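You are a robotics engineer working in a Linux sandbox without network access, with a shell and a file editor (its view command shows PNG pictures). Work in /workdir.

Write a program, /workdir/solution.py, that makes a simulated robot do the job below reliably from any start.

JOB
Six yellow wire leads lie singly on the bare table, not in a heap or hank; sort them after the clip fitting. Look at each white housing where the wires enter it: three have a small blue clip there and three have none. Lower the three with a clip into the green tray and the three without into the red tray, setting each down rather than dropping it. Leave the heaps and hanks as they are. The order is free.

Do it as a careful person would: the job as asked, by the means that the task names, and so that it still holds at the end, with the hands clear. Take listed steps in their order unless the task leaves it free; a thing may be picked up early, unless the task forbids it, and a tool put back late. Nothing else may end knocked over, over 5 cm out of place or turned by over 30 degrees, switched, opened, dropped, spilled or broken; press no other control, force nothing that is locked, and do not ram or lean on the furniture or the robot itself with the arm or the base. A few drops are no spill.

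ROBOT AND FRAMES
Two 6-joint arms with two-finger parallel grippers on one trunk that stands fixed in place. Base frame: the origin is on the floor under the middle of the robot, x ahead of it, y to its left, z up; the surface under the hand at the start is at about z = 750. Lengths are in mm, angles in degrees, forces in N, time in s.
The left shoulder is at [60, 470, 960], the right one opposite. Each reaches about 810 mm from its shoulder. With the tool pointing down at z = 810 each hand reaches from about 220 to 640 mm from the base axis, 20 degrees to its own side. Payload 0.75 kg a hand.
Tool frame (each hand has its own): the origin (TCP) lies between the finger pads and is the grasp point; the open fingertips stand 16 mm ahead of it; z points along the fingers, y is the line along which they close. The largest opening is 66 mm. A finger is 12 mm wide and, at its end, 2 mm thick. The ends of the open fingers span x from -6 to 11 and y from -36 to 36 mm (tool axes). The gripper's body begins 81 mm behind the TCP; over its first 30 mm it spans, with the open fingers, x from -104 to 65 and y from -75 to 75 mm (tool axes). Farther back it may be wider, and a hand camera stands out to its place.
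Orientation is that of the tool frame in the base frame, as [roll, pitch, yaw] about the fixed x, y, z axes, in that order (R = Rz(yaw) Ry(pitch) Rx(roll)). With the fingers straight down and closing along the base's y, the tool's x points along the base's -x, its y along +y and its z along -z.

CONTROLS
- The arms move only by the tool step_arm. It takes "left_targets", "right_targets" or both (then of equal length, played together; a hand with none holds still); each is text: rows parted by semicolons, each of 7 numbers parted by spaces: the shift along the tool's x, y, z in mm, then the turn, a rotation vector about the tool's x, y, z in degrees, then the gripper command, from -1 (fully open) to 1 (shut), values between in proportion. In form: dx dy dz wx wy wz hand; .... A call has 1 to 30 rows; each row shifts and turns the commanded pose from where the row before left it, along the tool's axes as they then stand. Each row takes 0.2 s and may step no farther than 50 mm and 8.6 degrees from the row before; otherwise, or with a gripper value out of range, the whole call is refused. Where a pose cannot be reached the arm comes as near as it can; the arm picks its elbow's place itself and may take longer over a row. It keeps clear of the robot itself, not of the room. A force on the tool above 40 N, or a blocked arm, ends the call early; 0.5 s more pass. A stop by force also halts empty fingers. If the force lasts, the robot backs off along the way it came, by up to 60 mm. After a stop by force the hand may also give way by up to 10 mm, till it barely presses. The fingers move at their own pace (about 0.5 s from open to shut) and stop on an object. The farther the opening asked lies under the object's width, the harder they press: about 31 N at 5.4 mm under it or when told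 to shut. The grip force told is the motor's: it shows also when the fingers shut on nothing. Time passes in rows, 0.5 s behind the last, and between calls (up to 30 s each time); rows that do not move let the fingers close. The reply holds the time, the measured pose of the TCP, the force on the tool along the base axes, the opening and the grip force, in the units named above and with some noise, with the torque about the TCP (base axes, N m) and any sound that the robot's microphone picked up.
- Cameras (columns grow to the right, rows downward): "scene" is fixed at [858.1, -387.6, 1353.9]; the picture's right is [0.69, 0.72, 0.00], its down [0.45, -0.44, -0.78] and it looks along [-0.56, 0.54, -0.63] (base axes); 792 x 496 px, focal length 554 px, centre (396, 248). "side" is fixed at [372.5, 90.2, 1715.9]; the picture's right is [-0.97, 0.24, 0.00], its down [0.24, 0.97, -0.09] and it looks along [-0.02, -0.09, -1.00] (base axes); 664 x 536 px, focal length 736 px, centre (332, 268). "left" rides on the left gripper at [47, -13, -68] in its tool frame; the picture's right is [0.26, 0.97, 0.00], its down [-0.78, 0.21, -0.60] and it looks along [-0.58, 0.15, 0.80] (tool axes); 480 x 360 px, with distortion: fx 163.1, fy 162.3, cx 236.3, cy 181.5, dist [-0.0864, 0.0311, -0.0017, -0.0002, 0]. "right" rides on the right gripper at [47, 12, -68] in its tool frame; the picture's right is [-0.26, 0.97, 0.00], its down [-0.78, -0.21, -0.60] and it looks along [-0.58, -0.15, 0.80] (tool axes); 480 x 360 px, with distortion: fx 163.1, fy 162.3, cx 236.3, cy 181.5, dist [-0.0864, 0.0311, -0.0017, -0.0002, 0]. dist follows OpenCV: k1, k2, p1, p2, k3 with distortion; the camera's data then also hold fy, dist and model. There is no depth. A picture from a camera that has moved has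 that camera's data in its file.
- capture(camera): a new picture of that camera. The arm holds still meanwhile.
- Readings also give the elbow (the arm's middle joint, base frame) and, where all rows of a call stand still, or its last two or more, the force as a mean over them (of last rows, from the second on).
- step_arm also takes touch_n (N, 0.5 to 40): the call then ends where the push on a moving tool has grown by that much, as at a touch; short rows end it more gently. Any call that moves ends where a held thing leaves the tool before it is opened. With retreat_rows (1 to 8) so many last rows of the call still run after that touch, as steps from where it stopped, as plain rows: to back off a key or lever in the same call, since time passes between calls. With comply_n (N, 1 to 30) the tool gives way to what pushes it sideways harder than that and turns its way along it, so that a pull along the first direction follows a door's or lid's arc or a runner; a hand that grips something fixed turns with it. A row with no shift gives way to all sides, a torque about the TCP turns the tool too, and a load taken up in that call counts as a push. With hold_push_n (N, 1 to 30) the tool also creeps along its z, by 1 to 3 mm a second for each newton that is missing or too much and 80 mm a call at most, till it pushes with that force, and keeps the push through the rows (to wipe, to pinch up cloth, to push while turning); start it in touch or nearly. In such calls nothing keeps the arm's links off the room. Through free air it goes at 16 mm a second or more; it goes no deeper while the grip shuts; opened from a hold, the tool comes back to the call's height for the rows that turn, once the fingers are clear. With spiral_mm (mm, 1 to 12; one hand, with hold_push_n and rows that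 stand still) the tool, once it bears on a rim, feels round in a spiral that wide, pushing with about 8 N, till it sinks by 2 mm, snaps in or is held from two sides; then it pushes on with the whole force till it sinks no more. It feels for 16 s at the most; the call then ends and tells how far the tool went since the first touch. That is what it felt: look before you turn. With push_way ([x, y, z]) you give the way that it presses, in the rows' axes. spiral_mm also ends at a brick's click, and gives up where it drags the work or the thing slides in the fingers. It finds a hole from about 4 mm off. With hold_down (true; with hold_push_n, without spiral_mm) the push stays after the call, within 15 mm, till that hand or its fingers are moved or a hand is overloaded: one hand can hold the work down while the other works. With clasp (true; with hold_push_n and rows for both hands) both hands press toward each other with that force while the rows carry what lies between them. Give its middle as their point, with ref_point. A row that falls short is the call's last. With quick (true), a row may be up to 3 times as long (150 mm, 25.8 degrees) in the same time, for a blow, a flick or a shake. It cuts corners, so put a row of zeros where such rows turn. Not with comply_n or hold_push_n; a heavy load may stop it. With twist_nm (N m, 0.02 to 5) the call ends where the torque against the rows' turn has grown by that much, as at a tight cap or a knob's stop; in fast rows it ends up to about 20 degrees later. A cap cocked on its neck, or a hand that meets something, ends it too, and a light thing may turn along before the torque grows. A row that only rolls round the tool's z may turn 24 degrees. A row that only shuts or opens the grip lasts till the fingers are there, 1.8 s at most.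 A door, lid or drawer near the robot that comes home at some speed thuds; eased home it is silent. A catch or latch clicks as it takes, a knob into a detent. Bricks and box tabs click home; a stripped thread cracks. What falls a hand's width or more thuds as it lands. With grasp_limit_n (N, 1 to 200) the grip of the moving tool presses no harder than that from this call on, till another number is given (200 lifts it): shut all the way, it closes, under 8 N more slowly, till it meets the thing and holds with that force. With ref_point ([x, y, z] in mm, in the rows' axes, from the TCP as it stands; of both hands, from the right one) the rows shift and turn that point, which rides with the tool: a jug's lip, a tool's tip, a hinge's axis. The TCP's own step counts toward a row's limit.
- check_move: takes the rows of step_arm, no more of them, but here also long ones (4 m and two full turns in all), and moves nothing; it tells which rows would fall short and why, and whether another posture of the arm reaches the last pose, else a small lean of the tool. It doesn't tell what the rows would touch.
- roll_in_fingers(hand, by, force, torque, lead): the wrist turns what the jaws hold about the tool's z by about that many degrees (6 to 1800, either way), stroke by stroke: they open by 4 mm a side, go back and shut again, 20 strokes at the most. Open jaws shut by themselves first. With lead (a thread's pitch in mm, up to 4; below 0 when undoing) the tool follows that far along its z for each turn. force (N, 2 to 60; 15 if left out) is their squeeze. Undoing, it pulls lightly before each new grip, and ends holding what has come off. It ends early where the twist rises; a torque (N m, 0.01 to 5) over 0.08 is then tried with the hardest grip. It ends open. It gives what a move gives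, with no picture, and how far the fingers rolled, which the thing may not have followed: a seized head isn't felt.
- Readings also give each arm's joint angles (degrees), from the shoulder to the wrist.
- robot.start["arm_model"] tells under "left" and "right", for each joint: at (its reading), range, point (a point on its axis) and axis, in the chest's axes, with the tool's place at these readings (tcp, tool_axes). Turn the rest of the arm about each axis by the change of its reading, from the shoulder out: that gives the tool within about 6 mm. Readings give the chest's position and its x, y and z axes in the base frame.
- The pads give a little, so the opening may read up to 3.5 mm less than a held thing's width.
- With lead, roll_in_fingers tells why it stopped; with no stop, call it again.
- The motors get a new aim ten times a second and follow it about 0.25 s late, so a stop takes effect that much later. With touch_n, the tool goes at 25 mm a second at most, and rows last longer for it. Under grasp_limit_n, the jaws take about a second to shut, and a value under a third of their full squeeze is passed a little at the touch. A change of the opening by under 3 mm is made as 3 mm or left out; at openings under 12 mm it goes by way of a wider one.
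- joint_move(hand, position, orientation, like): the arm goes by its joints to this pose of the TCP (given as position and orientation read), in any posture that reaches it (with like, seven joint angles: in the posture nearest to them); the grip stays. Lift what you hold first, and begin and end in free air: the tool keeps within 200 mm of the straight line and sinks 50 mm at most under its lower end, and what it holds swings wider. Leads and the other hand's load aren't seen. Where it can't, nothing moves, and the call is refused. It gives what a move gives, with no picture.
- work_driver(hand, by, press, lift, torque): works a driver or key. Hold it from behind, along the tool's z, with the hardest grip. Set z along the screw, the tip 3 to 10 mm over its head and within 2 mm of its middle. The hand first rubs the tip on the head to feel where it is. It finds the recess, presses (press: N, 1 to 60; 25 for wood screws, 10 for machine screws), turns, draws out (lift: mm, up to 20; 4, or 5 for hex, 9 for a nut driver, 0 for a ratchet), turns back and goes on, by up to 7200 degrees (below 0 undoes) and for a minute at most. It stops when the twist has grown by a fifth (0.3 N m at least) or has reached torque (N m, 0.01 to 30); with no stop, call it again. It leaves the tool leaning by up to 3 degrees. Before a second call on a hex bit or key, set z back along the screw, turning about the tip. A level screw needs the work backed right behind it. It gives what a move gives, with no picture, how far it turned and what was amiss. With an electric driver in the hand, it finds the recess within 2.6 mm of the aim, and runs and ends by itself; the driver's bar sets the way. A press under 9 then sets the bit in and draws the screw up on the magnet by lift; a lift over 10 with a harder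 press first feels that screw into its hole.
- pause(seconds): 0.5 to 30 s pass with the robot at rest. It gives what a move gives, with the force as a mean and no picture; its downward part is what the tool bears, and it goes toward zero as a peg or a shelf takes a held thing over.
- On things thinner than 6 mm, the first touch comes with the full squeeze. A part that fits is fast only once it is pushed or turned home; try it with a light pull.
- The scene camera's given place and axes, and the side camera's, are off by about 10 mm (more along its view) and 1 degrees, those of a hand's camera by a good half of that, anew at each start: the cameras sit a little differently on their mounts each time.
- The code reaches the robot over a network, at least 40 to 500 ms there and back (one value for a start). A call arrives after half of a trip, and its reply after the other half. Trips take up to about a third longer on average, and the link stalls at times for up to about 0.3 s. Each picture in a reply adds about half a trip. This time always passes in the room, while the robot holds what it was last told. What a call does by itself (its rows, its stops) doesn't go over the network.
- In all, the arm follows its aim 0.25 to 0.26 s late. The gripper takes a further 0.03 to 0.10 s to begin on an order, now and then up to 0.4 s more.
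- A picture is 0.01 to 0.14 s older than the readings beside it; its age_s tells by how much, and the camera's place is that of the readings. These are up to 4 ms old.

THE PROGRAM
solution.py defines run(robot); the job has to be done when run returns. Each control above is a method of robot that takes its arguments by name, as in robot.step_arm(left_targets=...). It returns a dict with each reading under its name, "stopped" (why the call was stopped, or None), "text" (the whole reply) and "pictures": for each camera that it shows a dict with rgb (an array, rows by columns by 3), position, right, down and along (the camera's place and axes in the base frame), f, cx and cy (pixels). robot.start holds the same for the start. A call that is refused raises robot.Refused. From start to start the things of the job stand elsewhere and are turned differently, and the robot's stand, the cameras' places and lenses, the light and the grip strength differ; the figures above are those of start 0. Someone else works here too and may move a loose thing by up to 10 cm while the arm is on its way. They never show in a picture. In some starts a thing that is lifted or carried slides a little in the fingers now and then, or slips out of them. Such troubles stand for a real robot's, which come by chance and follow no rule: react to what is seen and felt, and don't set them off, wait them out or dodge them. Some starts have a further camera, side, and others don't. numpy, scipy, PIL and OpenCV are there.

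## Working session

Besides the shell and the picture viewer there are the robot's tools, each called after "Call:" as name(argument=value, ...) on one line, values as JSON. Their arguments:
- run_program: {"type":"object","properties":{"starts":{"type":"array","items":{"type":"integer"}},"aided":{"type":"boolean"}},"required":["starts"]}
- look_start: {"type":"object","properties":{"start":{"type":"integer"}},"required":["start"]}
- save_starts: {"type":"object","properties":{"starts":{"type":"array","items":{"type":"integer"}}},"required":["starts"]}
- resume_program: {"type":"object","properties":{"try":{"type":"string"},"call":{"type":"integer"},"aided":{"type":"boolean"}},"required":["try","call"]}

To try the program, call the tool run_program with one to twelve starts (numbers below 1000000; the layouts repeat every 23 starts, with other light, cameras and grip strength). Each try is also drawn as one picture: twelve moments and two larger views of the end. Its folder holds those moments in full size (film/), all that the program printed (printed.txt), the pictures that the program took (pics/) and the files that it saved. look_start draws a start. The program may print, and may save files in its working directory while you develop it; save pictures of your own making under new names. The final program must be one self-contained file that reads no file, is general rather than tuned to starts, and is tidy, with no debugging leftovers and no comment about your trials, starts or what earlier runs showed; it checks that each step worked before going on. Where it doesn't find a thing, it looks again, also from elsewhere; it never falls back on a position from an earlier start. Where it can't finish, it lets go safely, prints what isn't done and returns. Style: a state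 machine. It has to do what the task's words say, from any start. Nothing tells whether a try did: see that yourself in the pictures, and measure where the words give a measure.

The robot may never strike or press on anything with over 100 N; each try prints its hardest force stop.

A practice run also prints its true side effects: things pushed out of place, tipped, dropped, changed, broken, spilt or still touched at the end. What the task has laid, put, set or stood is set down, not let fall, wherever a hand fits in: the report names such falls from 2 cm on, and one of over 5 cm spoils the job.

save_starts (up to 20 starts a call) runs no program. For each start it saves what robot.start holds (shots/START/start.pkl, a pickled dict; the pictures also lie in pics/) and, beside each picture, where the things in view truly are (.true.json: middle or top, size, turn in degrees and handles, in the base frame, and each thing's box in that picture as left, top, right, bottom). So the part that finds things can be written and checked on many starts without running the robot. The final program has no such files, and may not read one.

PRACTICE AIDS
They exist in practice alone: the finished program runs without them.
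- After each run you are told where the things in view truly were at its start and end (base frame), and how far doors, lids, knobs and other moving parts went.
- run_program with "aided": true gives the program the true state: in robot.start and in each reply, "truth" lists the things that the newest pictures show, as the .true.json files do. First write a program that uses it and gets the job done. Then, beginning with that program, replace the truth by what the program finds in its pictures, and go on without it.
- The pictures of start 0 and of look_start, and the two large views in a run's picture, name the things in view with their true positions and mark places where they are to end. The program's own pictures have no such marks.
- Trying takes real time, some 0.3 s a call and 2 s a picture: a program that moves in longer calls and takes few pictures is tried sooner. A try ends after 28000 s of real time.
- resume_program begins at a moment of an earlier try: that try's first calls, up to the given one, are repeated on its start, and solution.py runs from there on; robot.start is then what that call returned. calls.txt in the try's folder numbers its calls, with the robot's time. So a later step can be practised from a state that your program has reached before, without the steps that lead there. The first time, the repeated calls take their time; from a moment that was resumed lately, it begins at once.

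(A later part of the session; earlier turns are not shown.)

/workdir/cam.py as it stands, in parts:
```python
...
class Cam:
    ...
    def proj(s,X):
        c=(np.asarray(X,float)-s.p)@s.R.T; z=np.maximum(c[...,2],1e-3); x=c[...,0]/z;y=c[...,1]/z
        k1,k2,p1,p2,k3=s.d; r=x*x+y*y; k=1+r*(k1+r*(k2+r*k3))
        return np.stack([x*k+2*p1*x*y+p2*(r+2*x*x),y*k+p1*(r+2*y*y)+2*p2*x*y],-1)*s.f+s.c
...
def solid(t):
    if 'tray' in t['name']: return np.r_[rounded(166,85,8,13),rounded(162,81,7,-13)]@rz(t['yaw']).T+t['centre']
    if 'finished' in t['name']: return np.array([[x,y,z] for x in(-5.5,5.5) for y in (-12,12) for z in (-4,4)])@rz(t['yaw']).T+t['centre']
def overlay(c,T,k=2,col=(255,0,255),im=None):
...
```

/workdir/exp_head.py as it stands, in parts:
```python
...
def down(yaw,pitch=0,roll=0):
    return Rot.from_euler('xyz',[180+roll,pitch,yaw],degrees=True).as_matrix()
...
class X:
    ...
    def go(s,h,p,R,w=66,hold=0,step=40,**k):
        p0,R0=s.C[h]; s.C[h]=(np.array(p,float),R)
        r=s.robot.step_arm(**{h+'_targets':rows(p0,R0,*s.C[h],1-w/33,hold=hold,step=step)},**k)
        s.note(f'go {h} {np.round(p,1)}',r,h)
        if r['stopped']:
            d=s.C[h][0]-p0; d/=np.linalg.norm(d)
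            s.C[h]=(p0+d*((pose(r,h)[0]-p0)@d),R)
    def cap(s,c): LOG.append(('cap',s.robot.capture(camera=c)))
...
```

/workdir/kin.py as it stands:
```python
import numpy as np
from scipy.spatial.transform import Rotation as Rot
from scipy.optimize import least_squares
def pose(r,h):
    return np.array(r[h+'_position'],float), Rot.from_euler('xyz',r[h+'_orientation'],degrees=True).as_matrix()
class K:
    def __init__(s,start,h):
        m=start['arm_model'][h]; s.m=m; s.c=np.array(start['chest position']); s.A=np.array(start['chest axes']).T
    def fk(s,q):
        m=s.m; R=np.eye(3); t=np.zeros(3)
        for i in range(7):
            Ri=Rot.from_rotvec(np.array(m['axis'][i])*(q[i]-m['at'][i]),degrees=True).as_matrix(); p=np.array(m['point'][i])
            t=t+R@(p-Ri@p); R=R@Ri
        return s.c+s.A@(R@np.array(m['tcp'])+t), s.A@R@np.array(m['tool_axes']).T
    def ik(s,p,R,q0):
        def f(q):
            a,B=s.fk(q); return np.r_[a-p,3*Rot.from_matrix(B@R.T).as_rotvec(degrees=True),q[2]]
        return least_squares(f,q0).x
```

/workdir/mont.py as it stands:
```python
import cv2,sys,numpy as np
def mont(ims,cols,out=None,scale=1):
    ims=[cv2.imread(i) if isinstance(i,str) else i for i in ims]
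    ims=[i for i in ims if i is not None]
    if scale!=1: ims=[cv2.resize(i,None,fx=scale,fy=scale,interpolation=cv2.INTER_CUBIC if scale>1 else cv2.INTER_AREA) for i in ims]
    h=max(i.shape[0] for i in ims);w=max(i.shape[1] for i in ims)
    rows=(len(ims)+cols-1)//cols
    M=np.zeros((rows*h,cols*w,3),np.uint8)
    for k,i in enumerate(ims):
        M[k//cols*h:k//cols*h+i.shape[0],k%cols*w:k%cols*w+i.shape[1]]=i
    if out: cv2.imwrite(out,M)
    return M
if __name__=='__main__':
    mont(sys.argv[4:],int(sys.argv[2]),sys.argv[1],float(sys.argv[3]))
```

View /workdir/v/a.png

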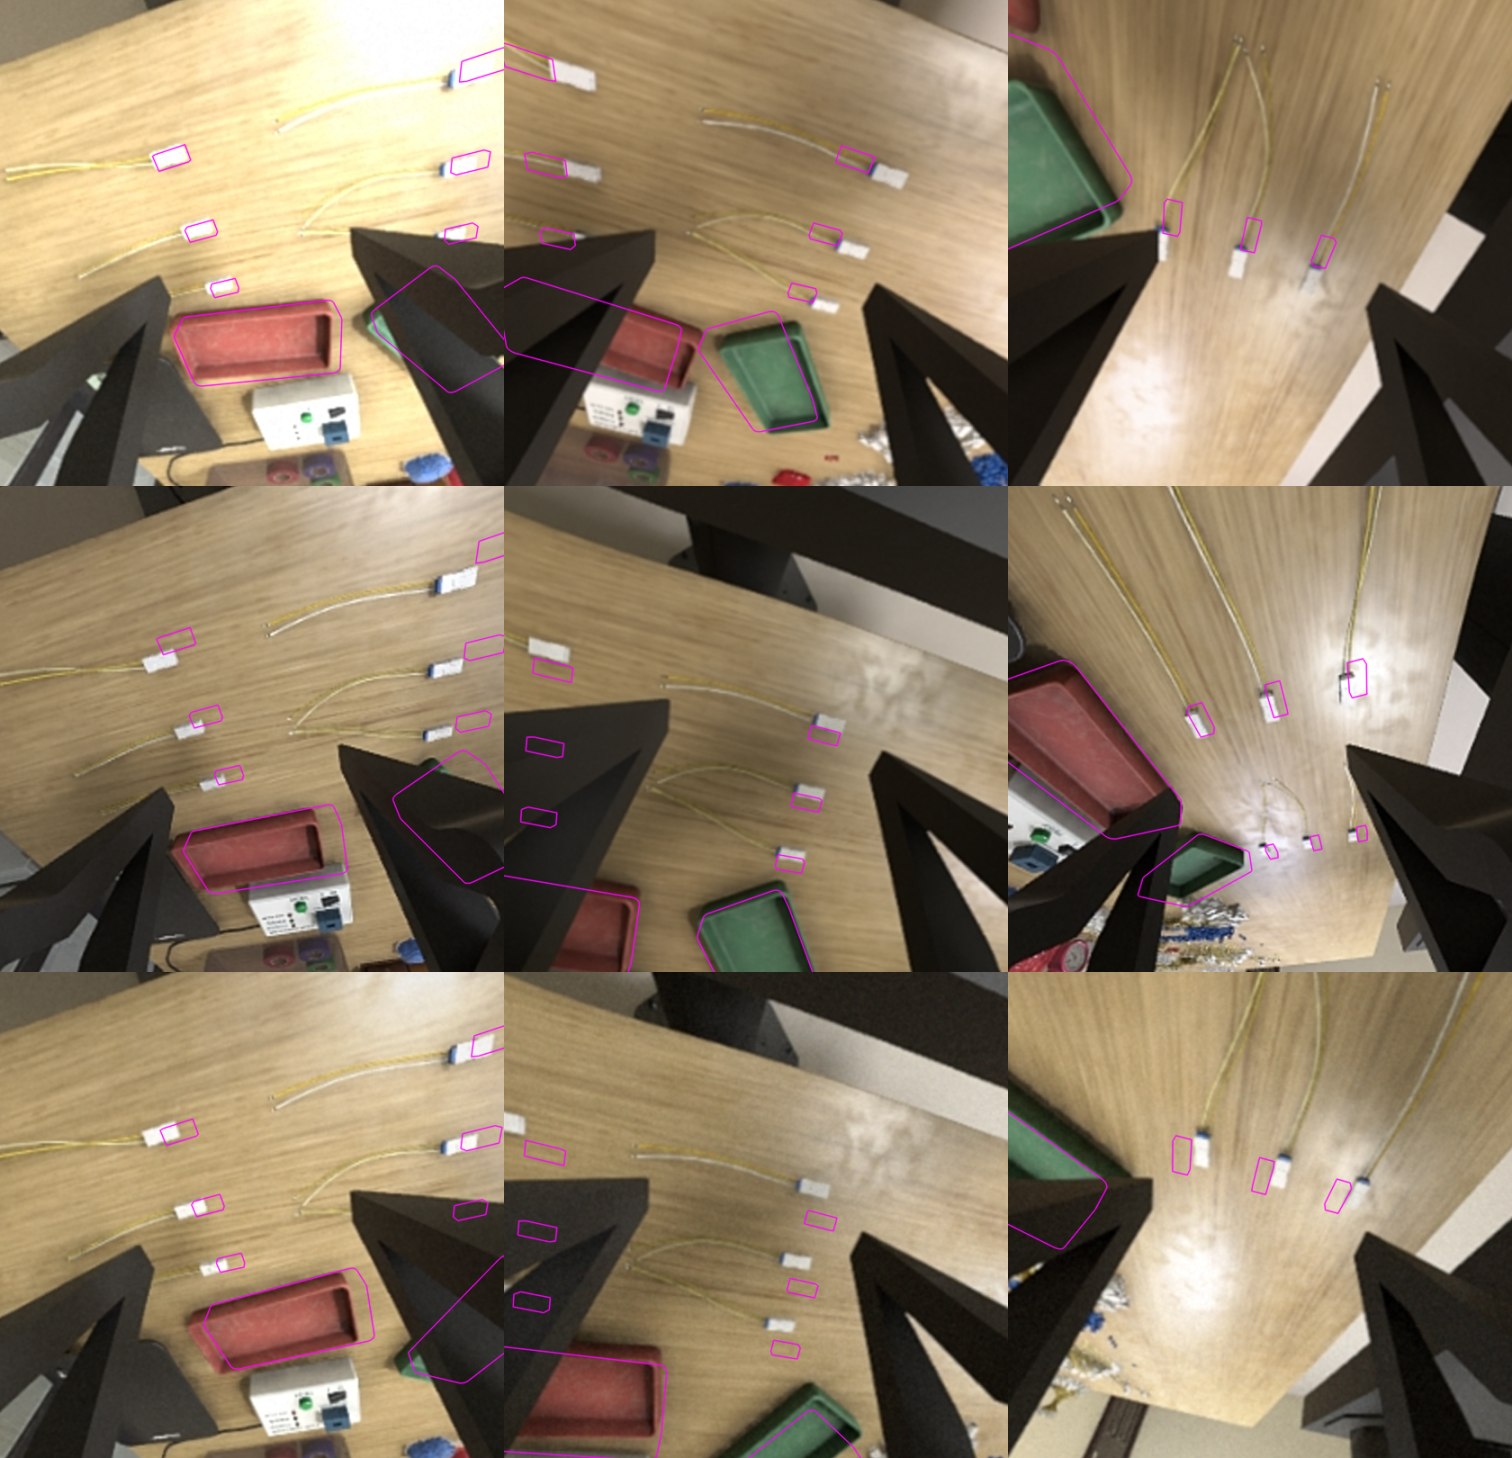

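```bash
cd /workdir && cat > ana.py <<'E'
from cam import *
from kin import *
import copy
from scipy import ndimage as ni
def tray_mask(rgb,kind):
    f=cv2.GaussianBlur(rgb.astype(np.float32),(0,0),.8)+6
    r,g,b=f[...,0],f[...,1],f[...,2]
    if kind=='red': return ((r-g)/(r+g)>.17)&((g-b)<(r-g)*.7)&(r>36)
    return ((g-r)/(g+r)>.04)&(g>b*1.02)&(g>28)
def hull_dist(P,uv):
    H=P[cv2.convexHull(P.astype(np.float32),returnPoints=False)[:,0]]
    e=np.roll(H,-1,0)-H; n=np.stack([e[:,1],-e[:,0]],1); n/=np.linalg.norm(n,axis=1,keepdims=True)+1e-9
    return (uv@n.T-(H*n).sum(1)).max(1)
def tray_pts(c,t):
    m=tray_mask(c.rgb,'red' if 'rework' in t['name'] else 'green').astype(np.uint8)
    m=cv2.morphologyEx(m,cv2.MORPH_OPEN,np.ones((3,3)))
    cs,_=cv2.findContours(m,cv2.RETR_EXTERNAL,cv2.CHAIN_APPROX_NONE); out=[]
    if ((solid(t)-c.p)@c.R[2]).min()<10: return np.zeros((0,2))
    P=c.proj(solid(t)); L=c.rgb.astype(np.float32).mean(2); ms=cv2.GaussianBlur(m.astype(np.float32),(0,0),2); gy,gx=np.gradient(ms)
    for k in cs:
        k=k[:,0]
        if len(k)<40 or np.median(hull_dist(P,k))>12: continue
        n=-np.stack([gx[k[:,1],k[:,0]],gy[k[:,1],k[:,0]]],1); n/=np.linalg.norm(n,axis=1,keepdims=True)+1e-9
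        s=np.arange(-2,3.6,.25); q=k[:,None]+s[None,:,None]*n[:,None]
        v=ni.map_coordinates(L,[q[...,1],q[...,0]],order=3); g=np.gradient(v,axis=1); j=g.argmax(1)
        ok=(v[:,-1]>1.25*v[:,2])&(v[:,-1]>70)&(j>0)&(j<len(s)-1)
        out.append(q[np.arange(len(k)),j][ok])
    return np.concatenate(out) if out else np.zeros((0,2))
def blobs(c):
    b=cv2.GaussianBlur(c.rgb.min(2).astype(np.float32),(0,0),.6)
    bg=cv2.morphologyEx(b,cv2.MORPH_OPEN,cv2.getStructuringElement(2,(25,25))); bg=cv2.dilate(bg,np.ones((5,5)))
    n,lab,st,cen=cv2.connectedComponentsWithStats(((b>bg*1.3+8)&(bg>45)).astype(np.uint8)); out=[]
    dark=cv2.dilate((c.rgb.max(2)<50).astype(np.uint8),np.ones((7,7)))
    for i in range(1,n):
        m=lab==i
        if 15<st[i,4]<900 and not dark[m].any():
            m&=b>(np.percentile(b[m],80)+np.median(bg[m]))/2; y,x=np.nonzero(m); out.append([x.mean(),y.mean()])
    return np.array(out).reshape(-1,2)
def moved(c,x):
    d=copy.copy(c); d.p=c.p+x[:3]; d.R=c.R@Rot.from_rotvec(x[3:],degrees=True).as_matrix().T; return d
def true_cam(c,T):
    H=np.array([t['centre'] for t in T if 'finished' in t['name']])+[0,0,2]; B=blobs(c)
    H=H[((H-c.p)@c.R[2]>20)]
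    TP=[(solid(t),tray_pts(c,t)) for t in T if 'tray' in t['name']]; TP=[t for t in TP if len(t[1])>10]
    def res(x):
        d=moved(c,x); u=d.proj(H); D=u[:,None]-B[None]; j=(D**2).sum(2).argmin(1)
        r=[np.repeat(D[np.arange(len(H)),j].ravel(),25)]+[hull_dist(d.proj(S),p) for S,p in TP]
        return np.concatenate(r)
    g=[np.r_[0,0,0,a,b,w] for a in range(-8,9,2) for b in range(-8,9,2) for w in (-4,0,4)]
    g.sort(key=lambda x:np.log1p((res(x)/3)**2).sum()); best=None
    for x in g[:4]:
        for fs in (3,.7): o=least_squares(lambda x:np.r_[res(x),x[:3]/20],x,loss='cauchy',f_scale=fs,diff_step=None); x=o.x
        if best is None or o.cost<best.cost: best=o
    sd=np.sqrt(np.diag(np.linalg.pinv(best.jac.T@best.jac)))*2
    return best.x,sd,np.median(abs(best.fun))
if __name__=='__main__':
  np.set_printoptions(precision=1,suppress=True,linewidth=200,floatmode='fixed',sign=' ')
  from mont import mont
  ims=[];OUT={}
  for s in (1,3,9):
    L=pickle.load(open(f'runs/006_start{s}/log.pkl','rb'))
    for t,r in L[1:]:
        if t!='cap': last=r; continue
        h=list(r['pictures'])[0]
        if h=='scene': continue
        c=Cam(r['pictures'][h]); x,sd,m=true_cam(c,r['truth']); p,R=pose(last,h)
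        dp=x[:3]+Rot.from_rotvec(x[3:],degrees=True).apply(p-c.p)-(p-c.p)
        print(s,h[0],np.array(last[h+'_joint angles'])[[0,1,3,4,5,6]].round().astype(int),'tcp',dp,'rot',x[3:],'| tool',R.T@dp,R.T@x[3:],'sd %.1f %.1f res %.2f'%(sd[:3].max(),sd[3:].max(),m))
        OUT.setdefault((s,h),[]).append((last,c,x,sd))
  pickle.dump(OUT,open('pnp.pkl','wb'))
E
time python3 ana.py
```

```text
1 r [ 61  32  68   0  79  61] tcp [-1.3 -2.4 10.7] rot [ 2.1 -0.1  1.8] | tool [  1.2  -2.3 -10.8] [-2.1 -0.1 -1.8] sd 4.9 0.9 res 0.36
1 r [  53   45   50   20  100   54] tcp [-2.0 -1.3  5.6] rot [ 2.0 -1.3  2.0] | tool [ 4.1 -1.3 -4.3] [-1.0 -1.2 -2.6] sd 4.1 0.9 res 0.39
1 r [ 50  20  91   0  70 -40] tcp [-21.2   9.2 -57.3] rot [  1.4 -17.6   3.8] | tool [-9.8 20.2 57.6] [17.7 -1.4 -3.6] sd 4.6 0.8 res 1.54
1 r [ 44  14 105  13  52 -53] tcp [-17.2   9.4 -29.6] rot [ -1.6 -12.1   1.6] | tool [-2.0 16.8 31.2] [11.3  1.6 -4.5] sd 3.3 0.6 res 1.32
1 r [ 55  32  80  -8  81 -33] tcp [-3.7  0.2 11.2] rot [-0.1  0.2  1.4] | tool [  2.6   3.8 -10.9] [ 0.1  0.1 -1.4] sd 2.0 0.4 res 0.84
1 r [ 55  22 100 -12  54 -28] tcp [-7.1  0.8  4.8] rot [-0.4 -1.4  1.4] | tool [-0.7  6.0 -6.1] [ 1.5  0.2 -1.4] sd 1.8 0.5 res 0.53
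1 r [ 51  25  96   0  59 -39] tcp [ -8.5  -5.8 -12.7] rot [ 1.4 -6.8  2.7] | tool [  5.9   8.6  12.6] [ 6.8 -1.4 -2.7] sd 2.0 0.5 res 1.00
1 l [ 58  25  82   0  73  58] tcp [ -8.1 -13.9  -6.5] rot [-3.9 -2.5  0.8] | tool [  8.1 -13.9   6.5] [ 3.9 -2.5 -0.8] sd 2.7 0.5 res 0.21
1 l [ 50  37  66  19  94  48] tcp [ -9.2 -12.9 -10.3] rot [-2.8 -3.0  2.3] | tool [  4.0 -12.9  13.1] [ 3.5 -3.0 -0.9] sd 2.3 0.5 res 0.32
1 l [  54   29   79    1   75  143] tcp [  92.4 -190.0   23.8] rot [ 23.8  19.9  18.8] | tool [188.7 -92.3 -32.5] [-20.5 -23.0 -19.1] sd 2.5 0.5 res 4.49
1 l [ 58  40  63  -7  91 148] tcp [ 89.3 -85.4 109.5] rot [-4.9 22.4 17.0] | tool [  54.2  -87.7 -129.0] [-26.0   5.1 -10.6] sd 10.1 1.8 res 4.76
1 l [  49   23   98   13   51  131] tcp [49.9 70.9 -3.0] rot [-44.7  -3.8  -5.9] | tool [-69.5 -49.7 -14.8] [  2.2  44.4   8.1] sd 2.0 0.5 res 0.20
1 l [ 58  25  93 -11  56 154] tcp [165.8 -51.8 130.6] rot [-9.8 40.9 23.5] | tool [  53.3 -187.7  -95.7] [-40.9   4.8 -25.1] sd 6.1 1.1 res 1.37
1 l [  54   30   87    0   62  143] tcp [-8.4 68.9  5.0] rot [-54.0  -0.7  -5.5] | tool [-68.9   8.8  -4.7] [  1.0  54.0   5.7] sd 2.2 0.5 res 0.34
3 r [ 60  33  68   0  79  60] tcp [-18.7  13.8   7.3] rot [ 1.7 -2.6  0.9] | tool [18.7 13.7 -7.4] [-1.7 -2.6 -0.9] sd 4.1 0.8 res 0.15
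3 r [  53   45   50   19  100   54] tcp [-14.4  12.3   8.1] rot [ 1.4 -2.9 -0.1] | tool [16.5 12.3 -1.5] [-1.3 -2.9 -0.5] sd 4.6 0.9 res 0.22
3 r [ 50  20  91   0  70 -40] tcp [-12.4  -7.1   6.4] rot [ 1.2 -2.1  1.2] | tool [ 7.2 12.5 -6.0] [ 2.2 -1.2 -1.1] sd 2.0 0.4 res 0.26
3 r [ 44  15 105  14  52 -54] tcp [-11.8 -10.4   3.4] rot [ 0.7 -2.3  1.2] | tool [ 9.3 12.0 -5.5] [ 2.0 -0.6 -1.7] sd 1.6 0.3 res 0.24
3 r [ 55  32  79  -8  81 -33] tcp [-12.3  -4.4   8.0] rot [ 1.6 -1.7  1.4] | tool [ 6.3 12.2 -6.7] [ 2.0 -1.6 -0.9] sd 1.6 0.3 res 0.32
3 r [ 55  22 100 -12  53 -28] tcp [ 19.8 -38.9  32.3] rot [  8.2  12.1   7.7] | tool [ 39.5 -25.4 -27.4] [-12.0  -9.5  -6.2] sd 3.1 0.8 res 2.90
3 r [ 51  25  96   0  59 -39] tcp [  8.3 -23.0  24.4] rot [ 3.6  7.0  5.0] | tool [ 23.0  -8.3 -24.4] [-7.0 -3.7 -5.0] sd 3.1 0.8 res 2.59
3 l [ 58  25  82   0  74  57] tcp [ 3.7 -1.7 -0.8] rot [-0.6 -2.9  0.5] | tool [-3.7 -1.6  0.7] [ 0.6 -2.9 -0.5] sd 3.3 0.7 res 0.16
3 l [ 50  37  65  19  95  49] tcp [ 0.4  6.0 -6.8] rot [-1.8 -3.9  0.7] | tool [-3.3  6.0  6.0] [ 1.9 -3.9  0.1] sd 4.0 0.9 res 0.45
3 l [  54   29   78    1   75  143] tcp [-29.4 103.7 -48.9] rot [-48.7 -16.3  -0.3] | tool [-102.3   28.1   52.5] [ 16.5  48.6   1.4] sd 3.4 0.6 res 3.78
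3 l [ 58  39  63  -7  91 148] tcp [-31.6 133.5 -39.6] rot [-60.6 -14.7   9.8] | tool [-118.9   30.5   72.9] [ 11.7  60.8 -12.3] sd 1.5 0.3 res 5.65
3 l [  48   23   97   13   52  131] tcp [  64.6 -112.1  154.1] rot [ 12.0   5.3   9.1] | tool [ 144.7  -59.8 -126.3] [ -3.1 -11.6 -10.4] sd 407842.0 2862546.1 res 3.34
3 l [ 57  25  93 -11  56 153] tcp [ 262.5   21.3   20.3] rot [-5.7 74.6 29.3] | tool [ -19.8 -261.6   31.0] [-74.4  -0.5 -30.2] sd 3.2 0.6 res 3.25
3 l [  54   31   87    0   62  143] tcp [  63.8 -180.9  144.3] rot [15.9 13.7 -5.8] | tool [ 180.9  -63.1 -144.6] [-13.7 -16.0   5.7] sd 5.0 0.9 res 0.04
9 r [ 60  33  68   0  80  60] tcp [ 2.4  5.0 -2.2] rot [ 2.4  0.3  1.3] | tool [-2.4  5.0  2.2] [-2.4  0.3 -1.4] sd 2.5 0.5 res 0.12
9 r [  53   45   50   20  100   54] tcp [ 12.1  10.6  15.7] rot [ 3.8  4.4 -0.5] | tool [ -4.6  10.6 -19.3] [-3.7  4.4 -1.1] sd 2.7 0.5 res 0.85
9 r [ 50  20  91   0  70 -40] tcp [-7.1  8.0 -1.7] rot [ 2.5  0.9  0.8] | tool [-8.0  7.0  1.7] [-0.9 -2.5 -0.9] sd 1.8 0.3 res 0.31
9 r [ 44  14 105  14  52 -54] tcp [-4.4  7.9  0.4] rot [ 2.5 -0.1  0.4] | tool [-7.8  4.4  1.6] [ 0.0 -2.5 -0.4] sd 1.5 0.3 res 0.23
9 r [ 55  32  79  -8  81 -33] tcp [-8.6  7.3 -3.4] rot [ 2.1  1.4  0.7] | tool [-7.9  8.6  1.5] [-1.2 -2.1 -1.0] sd 1.2 0.2 res 0.57
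9 r [ 55  22 100 -12  53 -29] tcp [-5.8  6.7 -5.0] rot [ 1.9  0.9  0.8] | tool [-6.8  6.5  3.7] [-0.9 -2.1 -0.4] sd 1.2 0.2 res 0.23
9 r [ 51  25  96   0  59 -39] tcp [-5.7  7.9 -2.5] rot [ 2.4  0.8  0.5] | tool [-7.9  5.7  2.5] [-0.8 -2.4 -0.4] sd 0.9 0.3 res 0.27
9 l [ 58  26  81   0  74  58] tcp [ 6.0 -1.6 -0.6] rot [ 2.7 -6.3 -2.9] | tool [-6.0 -1.6  0.5] [-2.7 -6.3  2.8] sd 2.4 0.5 res 0.17
9 l [ 50  36  66  18  94  49] tcp [  3.8   5.0 -10.1] rot [ 3.1 -6.2 -2.5] | tool [-7.7  4.9  7.7] [-3.8 -6.2  0.9] sd 2.0 0.4 res 0.27
9 l [  54   29   79    0   74  144] tcp [ 251.9   85.8   15.7] rot [-25.9  56.6  11.8] | tool [ -86.7 -251.3  -20.0] [-56.9  26.3  -9.3] sd 3.4 0.6 res 1.90
9 l [ 58  39  64  -8  90 149] tcp [181.6  -6.0  55.8] rot [  1.5  34.3  31.8] | tool [  -8.3 -181.2  -56.8] [-41.3  -1.4 -21.9] sd 3.6 0.6 res 0.27
9 l [  49   22   99   12   50  132] tcp [ 123.3   48.4   11.2] rot [-25.6  44.8  -7.5] | tool [ -44.5 -122.8  -24.5] [-45.4  25.6  -2.1] sd 4.0 0.9 res 1.19
9 l [ 58  25  94 -12  56 154] tcp [  43.4 -160.6   55.4] rot [ 28.3  14.5  14.2] | tool [160.8 -53.2 -45.5] [-14.4 -30.7  -8.2] sd 1.6 0.4 res 6.95
9 l [  54   30   88    0   62  144] tcp [  59.6 -173.6   50.8] rot [29.4 15.6 -3.5] | tool [173.5 -60.0 -51.0] [-15.6 -29.4   3.8] sd 1.9 0.6 res 0.09
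real	0m42.459s
user	0m27.549s
sys	0m0.495s
```

```bash
cd /workdir && cat > ana2.py <<'E'
from ana import *
np.set_printoptions(precision=1,suppress=True,linewidth=200,floatmode='fixed',sign=' ')
O=pickle.load(open('pnp.pkl','rb'))
for s in (1,3,9):
  L=pickle.load(open(f'runs/006_start{s}/log.pkl','rb'))
  for h in ('right','left'):
    k=K(L[0][1],h); V=[]
    for t,r in L[1:]:
        if t!='cap': last=r; continue
        if h not in r['pictures']: continue
        c=Cam(r['pictures'][h]); T=r['truth']
        H=np.array([t['centre'] for t in T if 'finished' in t['name']])+[0,0,2]
        TP=[(solid(t),tray_pts(c,t)[::3]) for t in T if 'tray' in t['name']]; TP=[t for t in TP if len(t[1])>5]
        p,R=pose(last,h); q=k.ik(p,R,last[h+'_joint angles'])
        V.append((c,q,p,R,H,blobs(c),TP))
    def cam(x,v):
        c,q,p,R=v[:4]; p1,R1=k.fk(q+np.insert(x[:6],2,0)); d=copy.copy(c)
        d.p=p1+R1@(R.T@(c.p-p)+x[6:9]); d.R=c.R@R@Rot.from_rotvec(x[9:12],degrees=True).as_matrix().T@R1.T; return d
    def parts(x,v):
        d=cam(x,v); H,B,TP=v[4:]; u=d.proj(H); D=u[:,None]-B[None]; j=(D**2).sum(2).argmin(1)
        return D[np.arange(len(H)),j],[hull_dist(d.proj(S),p) for S,p in TP]
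    pri=np.r_[[4]*6,[4]*3,[.5]*3]
    def res(x):
        r=[x/pri]
        for v in V: a,b=parts(x,v); r+=[np.repeat(a.ravel(),6)]+b
        return np.concatenate(r)
    tc=moved(V[0][0],O[s,h][0][2])
    x=least_squares(lambda x:np.r_[(cam(x,V[0]).p-tc.p),(cam(x,V[0]).R-tc.R).ravel()*200,x/pri],np.zeros(12)).x
    for fs in (4,1.5,.7): x=least_squares(res,x,loss='cauchy',f_scale=fs).x
    print(s,h,'joints',x[:6],'mount',x[6:9],x[9:],'tcp err',[k.fk(v[1]+np.insert(x[:6],2,0))[0]-v[2] for v in (V[0],V[6])])
    for v in V:
        a,b=parts(x,v); a=a[np.linalg.norm(a,axis=1)<5]
        print('     n',len(a),'mean',a.mean(0) if len(a) else '','tray',[round(float(np.median(abs(t))),1) for t in b],end='')
    print()
E
time python3 ana2.py
```

```text
1 right joints [ 0.1 -0.5  0.5 -0.2 -0.6 -1.2] mount [-0.7  5.9 -6.5] [ 0.6  0.6 -0.1] tcp err [array([ 0.3,  0.0,  2.0]), array([ 0.1, -0.2,  1.7])]
     n 5 mean [-0.0  0.3] tray [0.4]     n 3 mean [-0.6  0.1] tray [0.4]     n 1 mean [ 0.1  0.1] tray [0.2, 0.3]     n 1 mean [ 0.6  1.0] tray [0.3, 0.3]     n 1 mean [-0.2 -0.2] tray [0.3, 0.3]     n 1 mean [ 0.2  0.2] tray [0.2, 0.5]     n 1 mean [-0.3  0.1] tray [0.3, 0.4]
1 left joints [-1.9 -8.3  3.7  3.9 -8.4  6.1] mount [-149.1   29.8   11.5] [  1.6  35.4   0.0] tcp err [array([11.0, -9.7, 52.1]), array([ 16.7, -13.3,  53.8])]
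     n 1 mean [ 1.6 -3.7] tray [8.4, 4.5]     n 2 mean [ 1.5 -1.1] tray [3.6, 12.2]     n 1 mean [ 0.7 -3.3] tray [7.3]     n 0 mean  tray [4.4]     n 1 mean [ 0.1 -0.1] tray [21.0]     n 2 mean [ 2.1  0.4] tray [12.1]     n 1 mean [-1.8 -3.7] tray []
3 right joints [ 1.2 -0.8  1.4 -1.1 -2.6  0.4] mount [12.5  8.3 -8.0] [-0.2 -0.2  0.0] tcp err [array([-4.5,  6.3, -0.3]), array([-3.6,  5.3, -0.2])]
     n 5 mean [ 0.0 -0.1] tray [0.3]     n 5 mean [-0.4  0.3] tray [0.5]     n 3 mean [ 0.0 -0.0] tray [0.3, 0.2]     n 3 mean [-0.1 -0.2] tray [0.4, 0.3]     n 3 mean [ 0.2 -0.1] tray [0.3, 0.9]     n 2 mean [-0.4  0.4] tray [0.2, 0.2]     n 2 mean [-0.3 -0.2] tray [0.3, 0.3]
3 left joints [  0.6 -31.8  24.6   2.4 -15.9  70.5] mount [  0.0 -73.0  44.3] [-24.5   9.0  61.3] tcp err [array([-47.3,  52.9, 111.2]), array([-42.4,  39.3, 123.8])]
     n 1 mean [-1.9  0.5] tray [2.4, 15.8]     n 1 mean [ 1.7  0.8] tray [0.5, 11.4]     n 0 mean  tray [3.1]     n 0 mean  tray [2.7]     n 1 mean [ 0.0 -1.4] tray []     n 0 mean  tray [5.5]     n 1 mean [ 0.2  0.9] tray []
9 right joints [-0.6 -0.7  0.8  2.2 -1.0 -2.4] mount [-5.0  3.9  4.6] [-0.2 -0.6 -0.0] tcp err [array([-1.4,  1.5,  2.7]), array([-1.1,  1.2,  2.3])]
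     n 5 mean [-0.1 -0.1] tray [0.6, 0.4]     n 3 mean [-0.4  0.1] tray [1.2, 0.6]     n 3 mean [-0.1  0.0] tray [0.3, 0.3]     n 3 mean [-0.3 -0.1] tray [0.3, 0.3]     n 4 mean [ 0.0  0.5] tray [0.4, 0.5]     n 3 mean [-0.1 -0.2] tray [0.4, 0.4]     n 3 mean [-0.2 -0.1] tray [0.6, 0.5]
9 left joints [ 4.0 -9.7  6.0 -5.0 -5.2  6.6] mount [-63.3 -32.9   1.7] [-9.4 12.0 -0.0] tcp err [array([-18.0,  -2.3,  49.3]), array([-15.9,  -9.6,  51.5])]
     n 2 mean [ 0.5 -1.6] tray [1.7, 7.0]     n 2 mean [ 1.4 -1.2] tray [1.6, 0.7]     n 1 mean [-2.4  2.3] tray [7.1, 13.3]     n 1 mean [ 0.4  0.8] tray [2.4]     n 1 mean [-0.9 -3.4] tray [19.2]     n 2 mean [-0.6 -1.1] tray [8.6, 20.1]     n 0 mean  tray []
real	0m32.323s
user	0m30.430s
sys	0m0.511s
```

```bash
cd /workdir && sed -i 's/r+=\[np.repeat(a.ravel(),6)\]+b/r+=[np.repeat(np.where(np.linalg.norm(a,axis=1,keepdims=True)<14,a,10).ravel(),6)]+[np.clip(t,-12,12) for t in b]/; s/for h in (.right.,.left.)/for h in ("left",)/' ana2.py && python3 ana2.py
python3 - <<'E'
from cam import *
from mont import mont
ims=[]
L=pickle.load(open('runs/004_start0/log.pkl','rb'))
a=[r['pictures']['right']['rgb'][...,::-1] for t,r in L[1:] if 'right' in r['pictures']]
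for i in (11,12,14,15): ims.append(a[i][115:215,180:280])
for s in (1,3,9):
    L=pickle.load(open(f'runs/006_start{s}/log.pkl','rb'))
    a=[list(r['pictures'].values())[0]['rgb'][...,::-1] for t,r in L[1:] if t=='cap']
    ims+=[a[0][115:215,130:230],a[0][100:200,250:350],a[13][100:200,120:220],a[13][115:215,250:350]]
mont(ims,4,'v/a.png',3.4)
E
```

```text
1 left joints [ 1.6 -2.5  3.8  0.6 -6.3  1.9] mount [-2.9  0.2  9.5] [-0.2 -0.2 -0.0] tcp err [array([-10.5, -11.7,   2.2]), array([ -9.7, -12.0,   3.7])]
     n 5 mean [-0.1 -0.1] tray [0.6, 0.8]     n 4 mean [ 0.0  0.1] tray [0.3, 0.4]     n 1 mean [ 0.2  0.4] tray [1.3]     n 2 mean [ 1.2  2.6] tray [2.2]     n 2 mean [-1.6  0.9] tray [1.4]     n 3 mean [-0.3  1.2] tray [3.2]     n 2 mean [-0.1 -0.2] tray []
3 left joints [ 0.6 -1.0  1.3 -0.9 -1.7  1.1] mount [-3.2  0.4  4.3] [ 0.1 -1.5 -0.0] tcp err [array([-1.2, -0.8,  1.7]), array([-1.3, -1.1,  2.2])]
     n 5 mean [-0.2  0.0] tray [0.4, 0.7]     n 4 mean [ 0.2  0.3] tray [0.4, 0.5]     n 2 mean [-0.5  2.0] tray [0.5]     n 2 mean [ 0.4  0.7] tray [0.6]     n 2 mean [-0.7  0.8] tray []     n 1 mean [ 0.4 -0.5] tray [0.3]     n 1 mean [-0.5 -0.1] tray []
9 left joints [ 2.6  0.6 -0.7 -5.8 -0.7  1.3] mount [-3.7  6.7  0.5] [-0.0 -0.8 -0.0] tcp err [array([ 1.8, -6.4, -0.3]), array([ 1.1, -7.3, -0.5])]
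     n 5 mean [ 0.8  0.0] tray [0.5, 0.6]     n 4 mean [-0.4 -0.2] tray [0.3, 0.5]     n 3 mean [-0.5  1.3] tray [0.5, 1.6]     n 3 mean [-0.2  0.2] tray [0.4]     n 1 mean [ 0.2  0.7] tray [1.8]     n 2 mean [ 0.4  0.3] tray [0.4, 1.1]     n 1 mean [ 0.2  0.2] tray []
```

View /workdir/v/a.png

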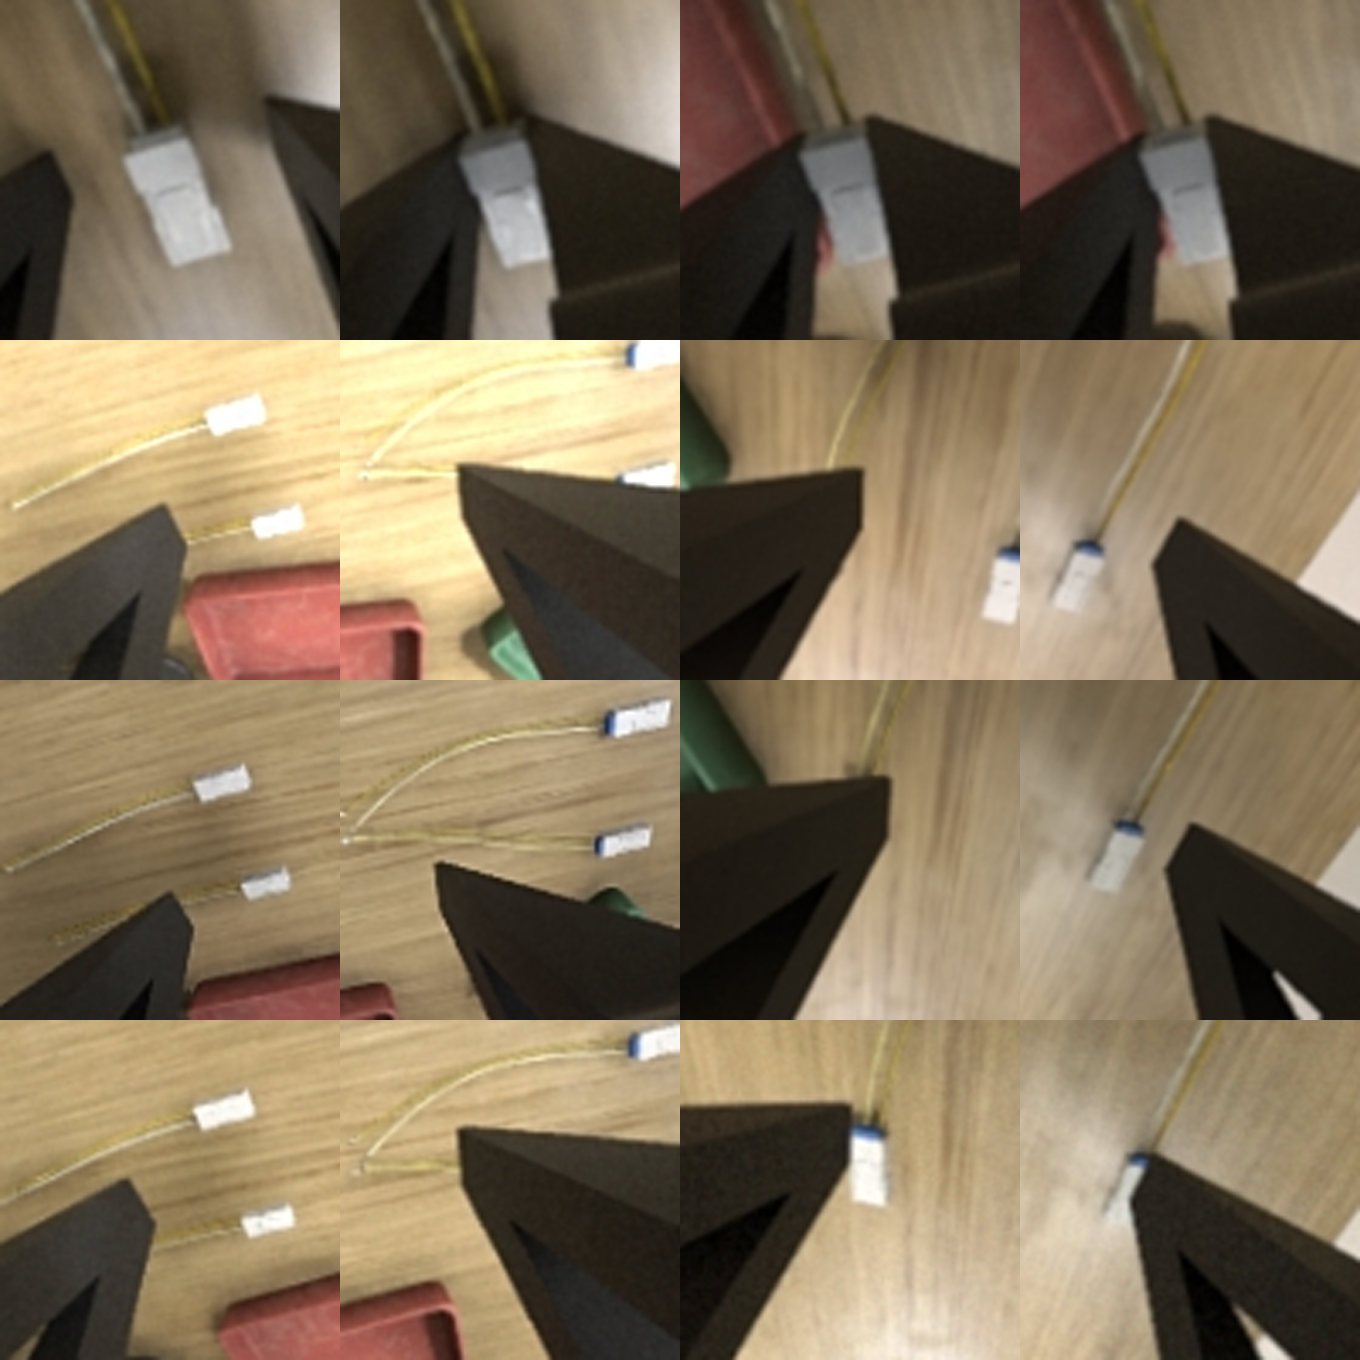

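```bash
cd /workdir && cat exp_head.py > solution.py; cat >> solution.py <<'E'
import builtins
def exp(x,robot):
    global print
    print=lambda *a:None
    c=robot.start['pictures']['scene']; h='right'
    p=c['position']+c['along']*380+c['down']*50
    z=c['down']
    for xx in (-c['right'],-c['along']):
        R=np.stack([xx,np.cross(z,xx),z],1); U,_,V=np.linalg.svd(R)
        x.go(h,p,U@V,w=17,hold=3); x.cap('scene')
    x.go(h,[280,-88,900],down(-90),w=40)
    for d in ([0,0,795],[0,0,765],[0,0,815],[0,45,800],[-50,45,800],[60,45,800]):
        x.go(h,np.array([280,-88,0])+d,down(-90),w=40,step=20); x.cap(h)
E
```

```text
(no output)
```

Call:
run_program(starts=[1], aided=true)

```text
start 1: the program ran to its end; ended at 20 s after 17 calls; force stops 0; side effects: none; picture: runs/007_start1/film.png
truly, at the start (base frame, mm): finished wire lead middle [400.0, 132.0, 754.0], turned 0.0 degrees; pass tray middle [518.0, 126.0, 763.0], turned 34.0 degrees; finished wire lead middle [400.0, -88.0, 754.0], turned 0.0 degrees; rework tray middle [475.0, -72.0, 763.0], turned 83.0 degrees; finished wire lead middle [340.0, 132.0, 754.0], turned 0.0 degrees; finished wire lead middle [340.0, -88.0, 754.0], turned 0.0 degrees; finished wire lead middle [280.0, 132.0, 754.0], turned 0.0 degrees; finished wire lead middle [280.0, -88.0, 754.0], turned 0.0 degrees; checker test key middle [588.0, -35.0, 794.0], slid to -0.0 (shut 0.0, open 3.0); checker power switch middle [588.0, 3.0, 791.0], turned to -12.0 degrees (shut -12.0, open 12.0); parts scale tare button middle [489.0, -314.0, 769.0], slid to -0.0 (shut 0.0, open 2.0)
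truly, at the end (base frame, mm): finished wire lead middle [400.0, 132.0, 754.0], turned 0.0 degrees; pass tray middle [518.0, 126.0, 763.0], turned 34.0 degrees; finished wire lead middle [400.0, -88.0, 754.0], turned 0.0 degrees; rework tray middle [475.0, -72.0, 763.0], turned 83.0 degrees; finished wire lead middle [340.0, 132.0, 754.0], turned 0.0 degrees; finished wire lead middle [340.0, -88.0, 754.0], turned 0.0 degrees; finished wire lead middle [280.0, 132.0, 754.0], turned 0.0 degrees; finished wire lead middle [280.0, -88.0, 754.0], turned 0.0 degrees; checker test key middle [588.0, -35.0, 794.0], slid to -0.0 (shut 0.0, open 3.0); checker power switch middle [588.0, 3.0, 791.0], turned to -12.0 degrees (shut -12.0, open 12.0); clip checker middle [615.0, -35.0, 778.0], turned -90.0 degrees; parts scale tare button middle [489.0, -314.0, 769.0], slid to -0.0 (shut 0.0, open 2.0); parts scale middle [575.0, -259.0, 759.0], turned -90.0 degrees; flexible wire lead middle [575.0, 310.0, 783.0], turned 122.0 degrees; flexible wire lead middle [601.0, 310.0, 775.0], turned 135.0 degrees
truly, parts that move: checker test key slides from 0 (shut) to 3 (open) mm: -0 at the start, -0 to -0 on the way, -0 at the end; checker power switch turns from -12 (shut) to 12 (open) degrees: -12 at the start, -12 to -12 on the way, -12 at the end; parts scale tare button slides from 0 (shut) to 2 (open) mm: -0 at the start, -0 to -0 on the way, -0 at the end
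```

```bash
cd /workdir && python3 - <<'E'
from ana import *
from mont import mont
L=pickle.load(open(sorted(glob.glob('runs/*'))[-1]+'/log.pkl','rb'))
ims=[];hs=[]
for t,r in L[1:]:
    if t!='cap': last=r; continue
    if 'scene' in r['pictures']:
        c=Cam(r['pictures']['scene']); p,R=pose(last,'right'); ax=len(ims)
        U,Z=np.meshgrid(np.arange(-120,100,.28),np.arange(-130,40,.28))
        uv=c.proj(p+U[...,None]*R[:,ax]+Z[...,None]*R[:,2]).astype(np.float32)
        im=(255*(cv2.remap(c.rgb,uv[...,0],uv[...,1],cv2.INTER_CUBIC)[...,::-1]/255)**.55).astype(np.uint8).copy()
        for u in range(-120,100,10):
            for z in range(-130,40,10): cv2.circle(im,(int((u+120)/.28),int((z+130)/.28)),2 if u%50==0 and z%50==0 else 1,(0,0,255) if u and z else (0,255,0),-1)
        ims.append(im)
    else: hs.append(r['pictures']['right']['rgb'][:260,40:440,::-1])
a=mont(ims,2); b=mont([hs[i] for i in (0,1,3,4)],4)
mont([a,b],1,'v/a.png'); cv2.imwrite('v/a.png',cv2.imread('v/a.png')[:870])
E
```

```text
(no output)
```

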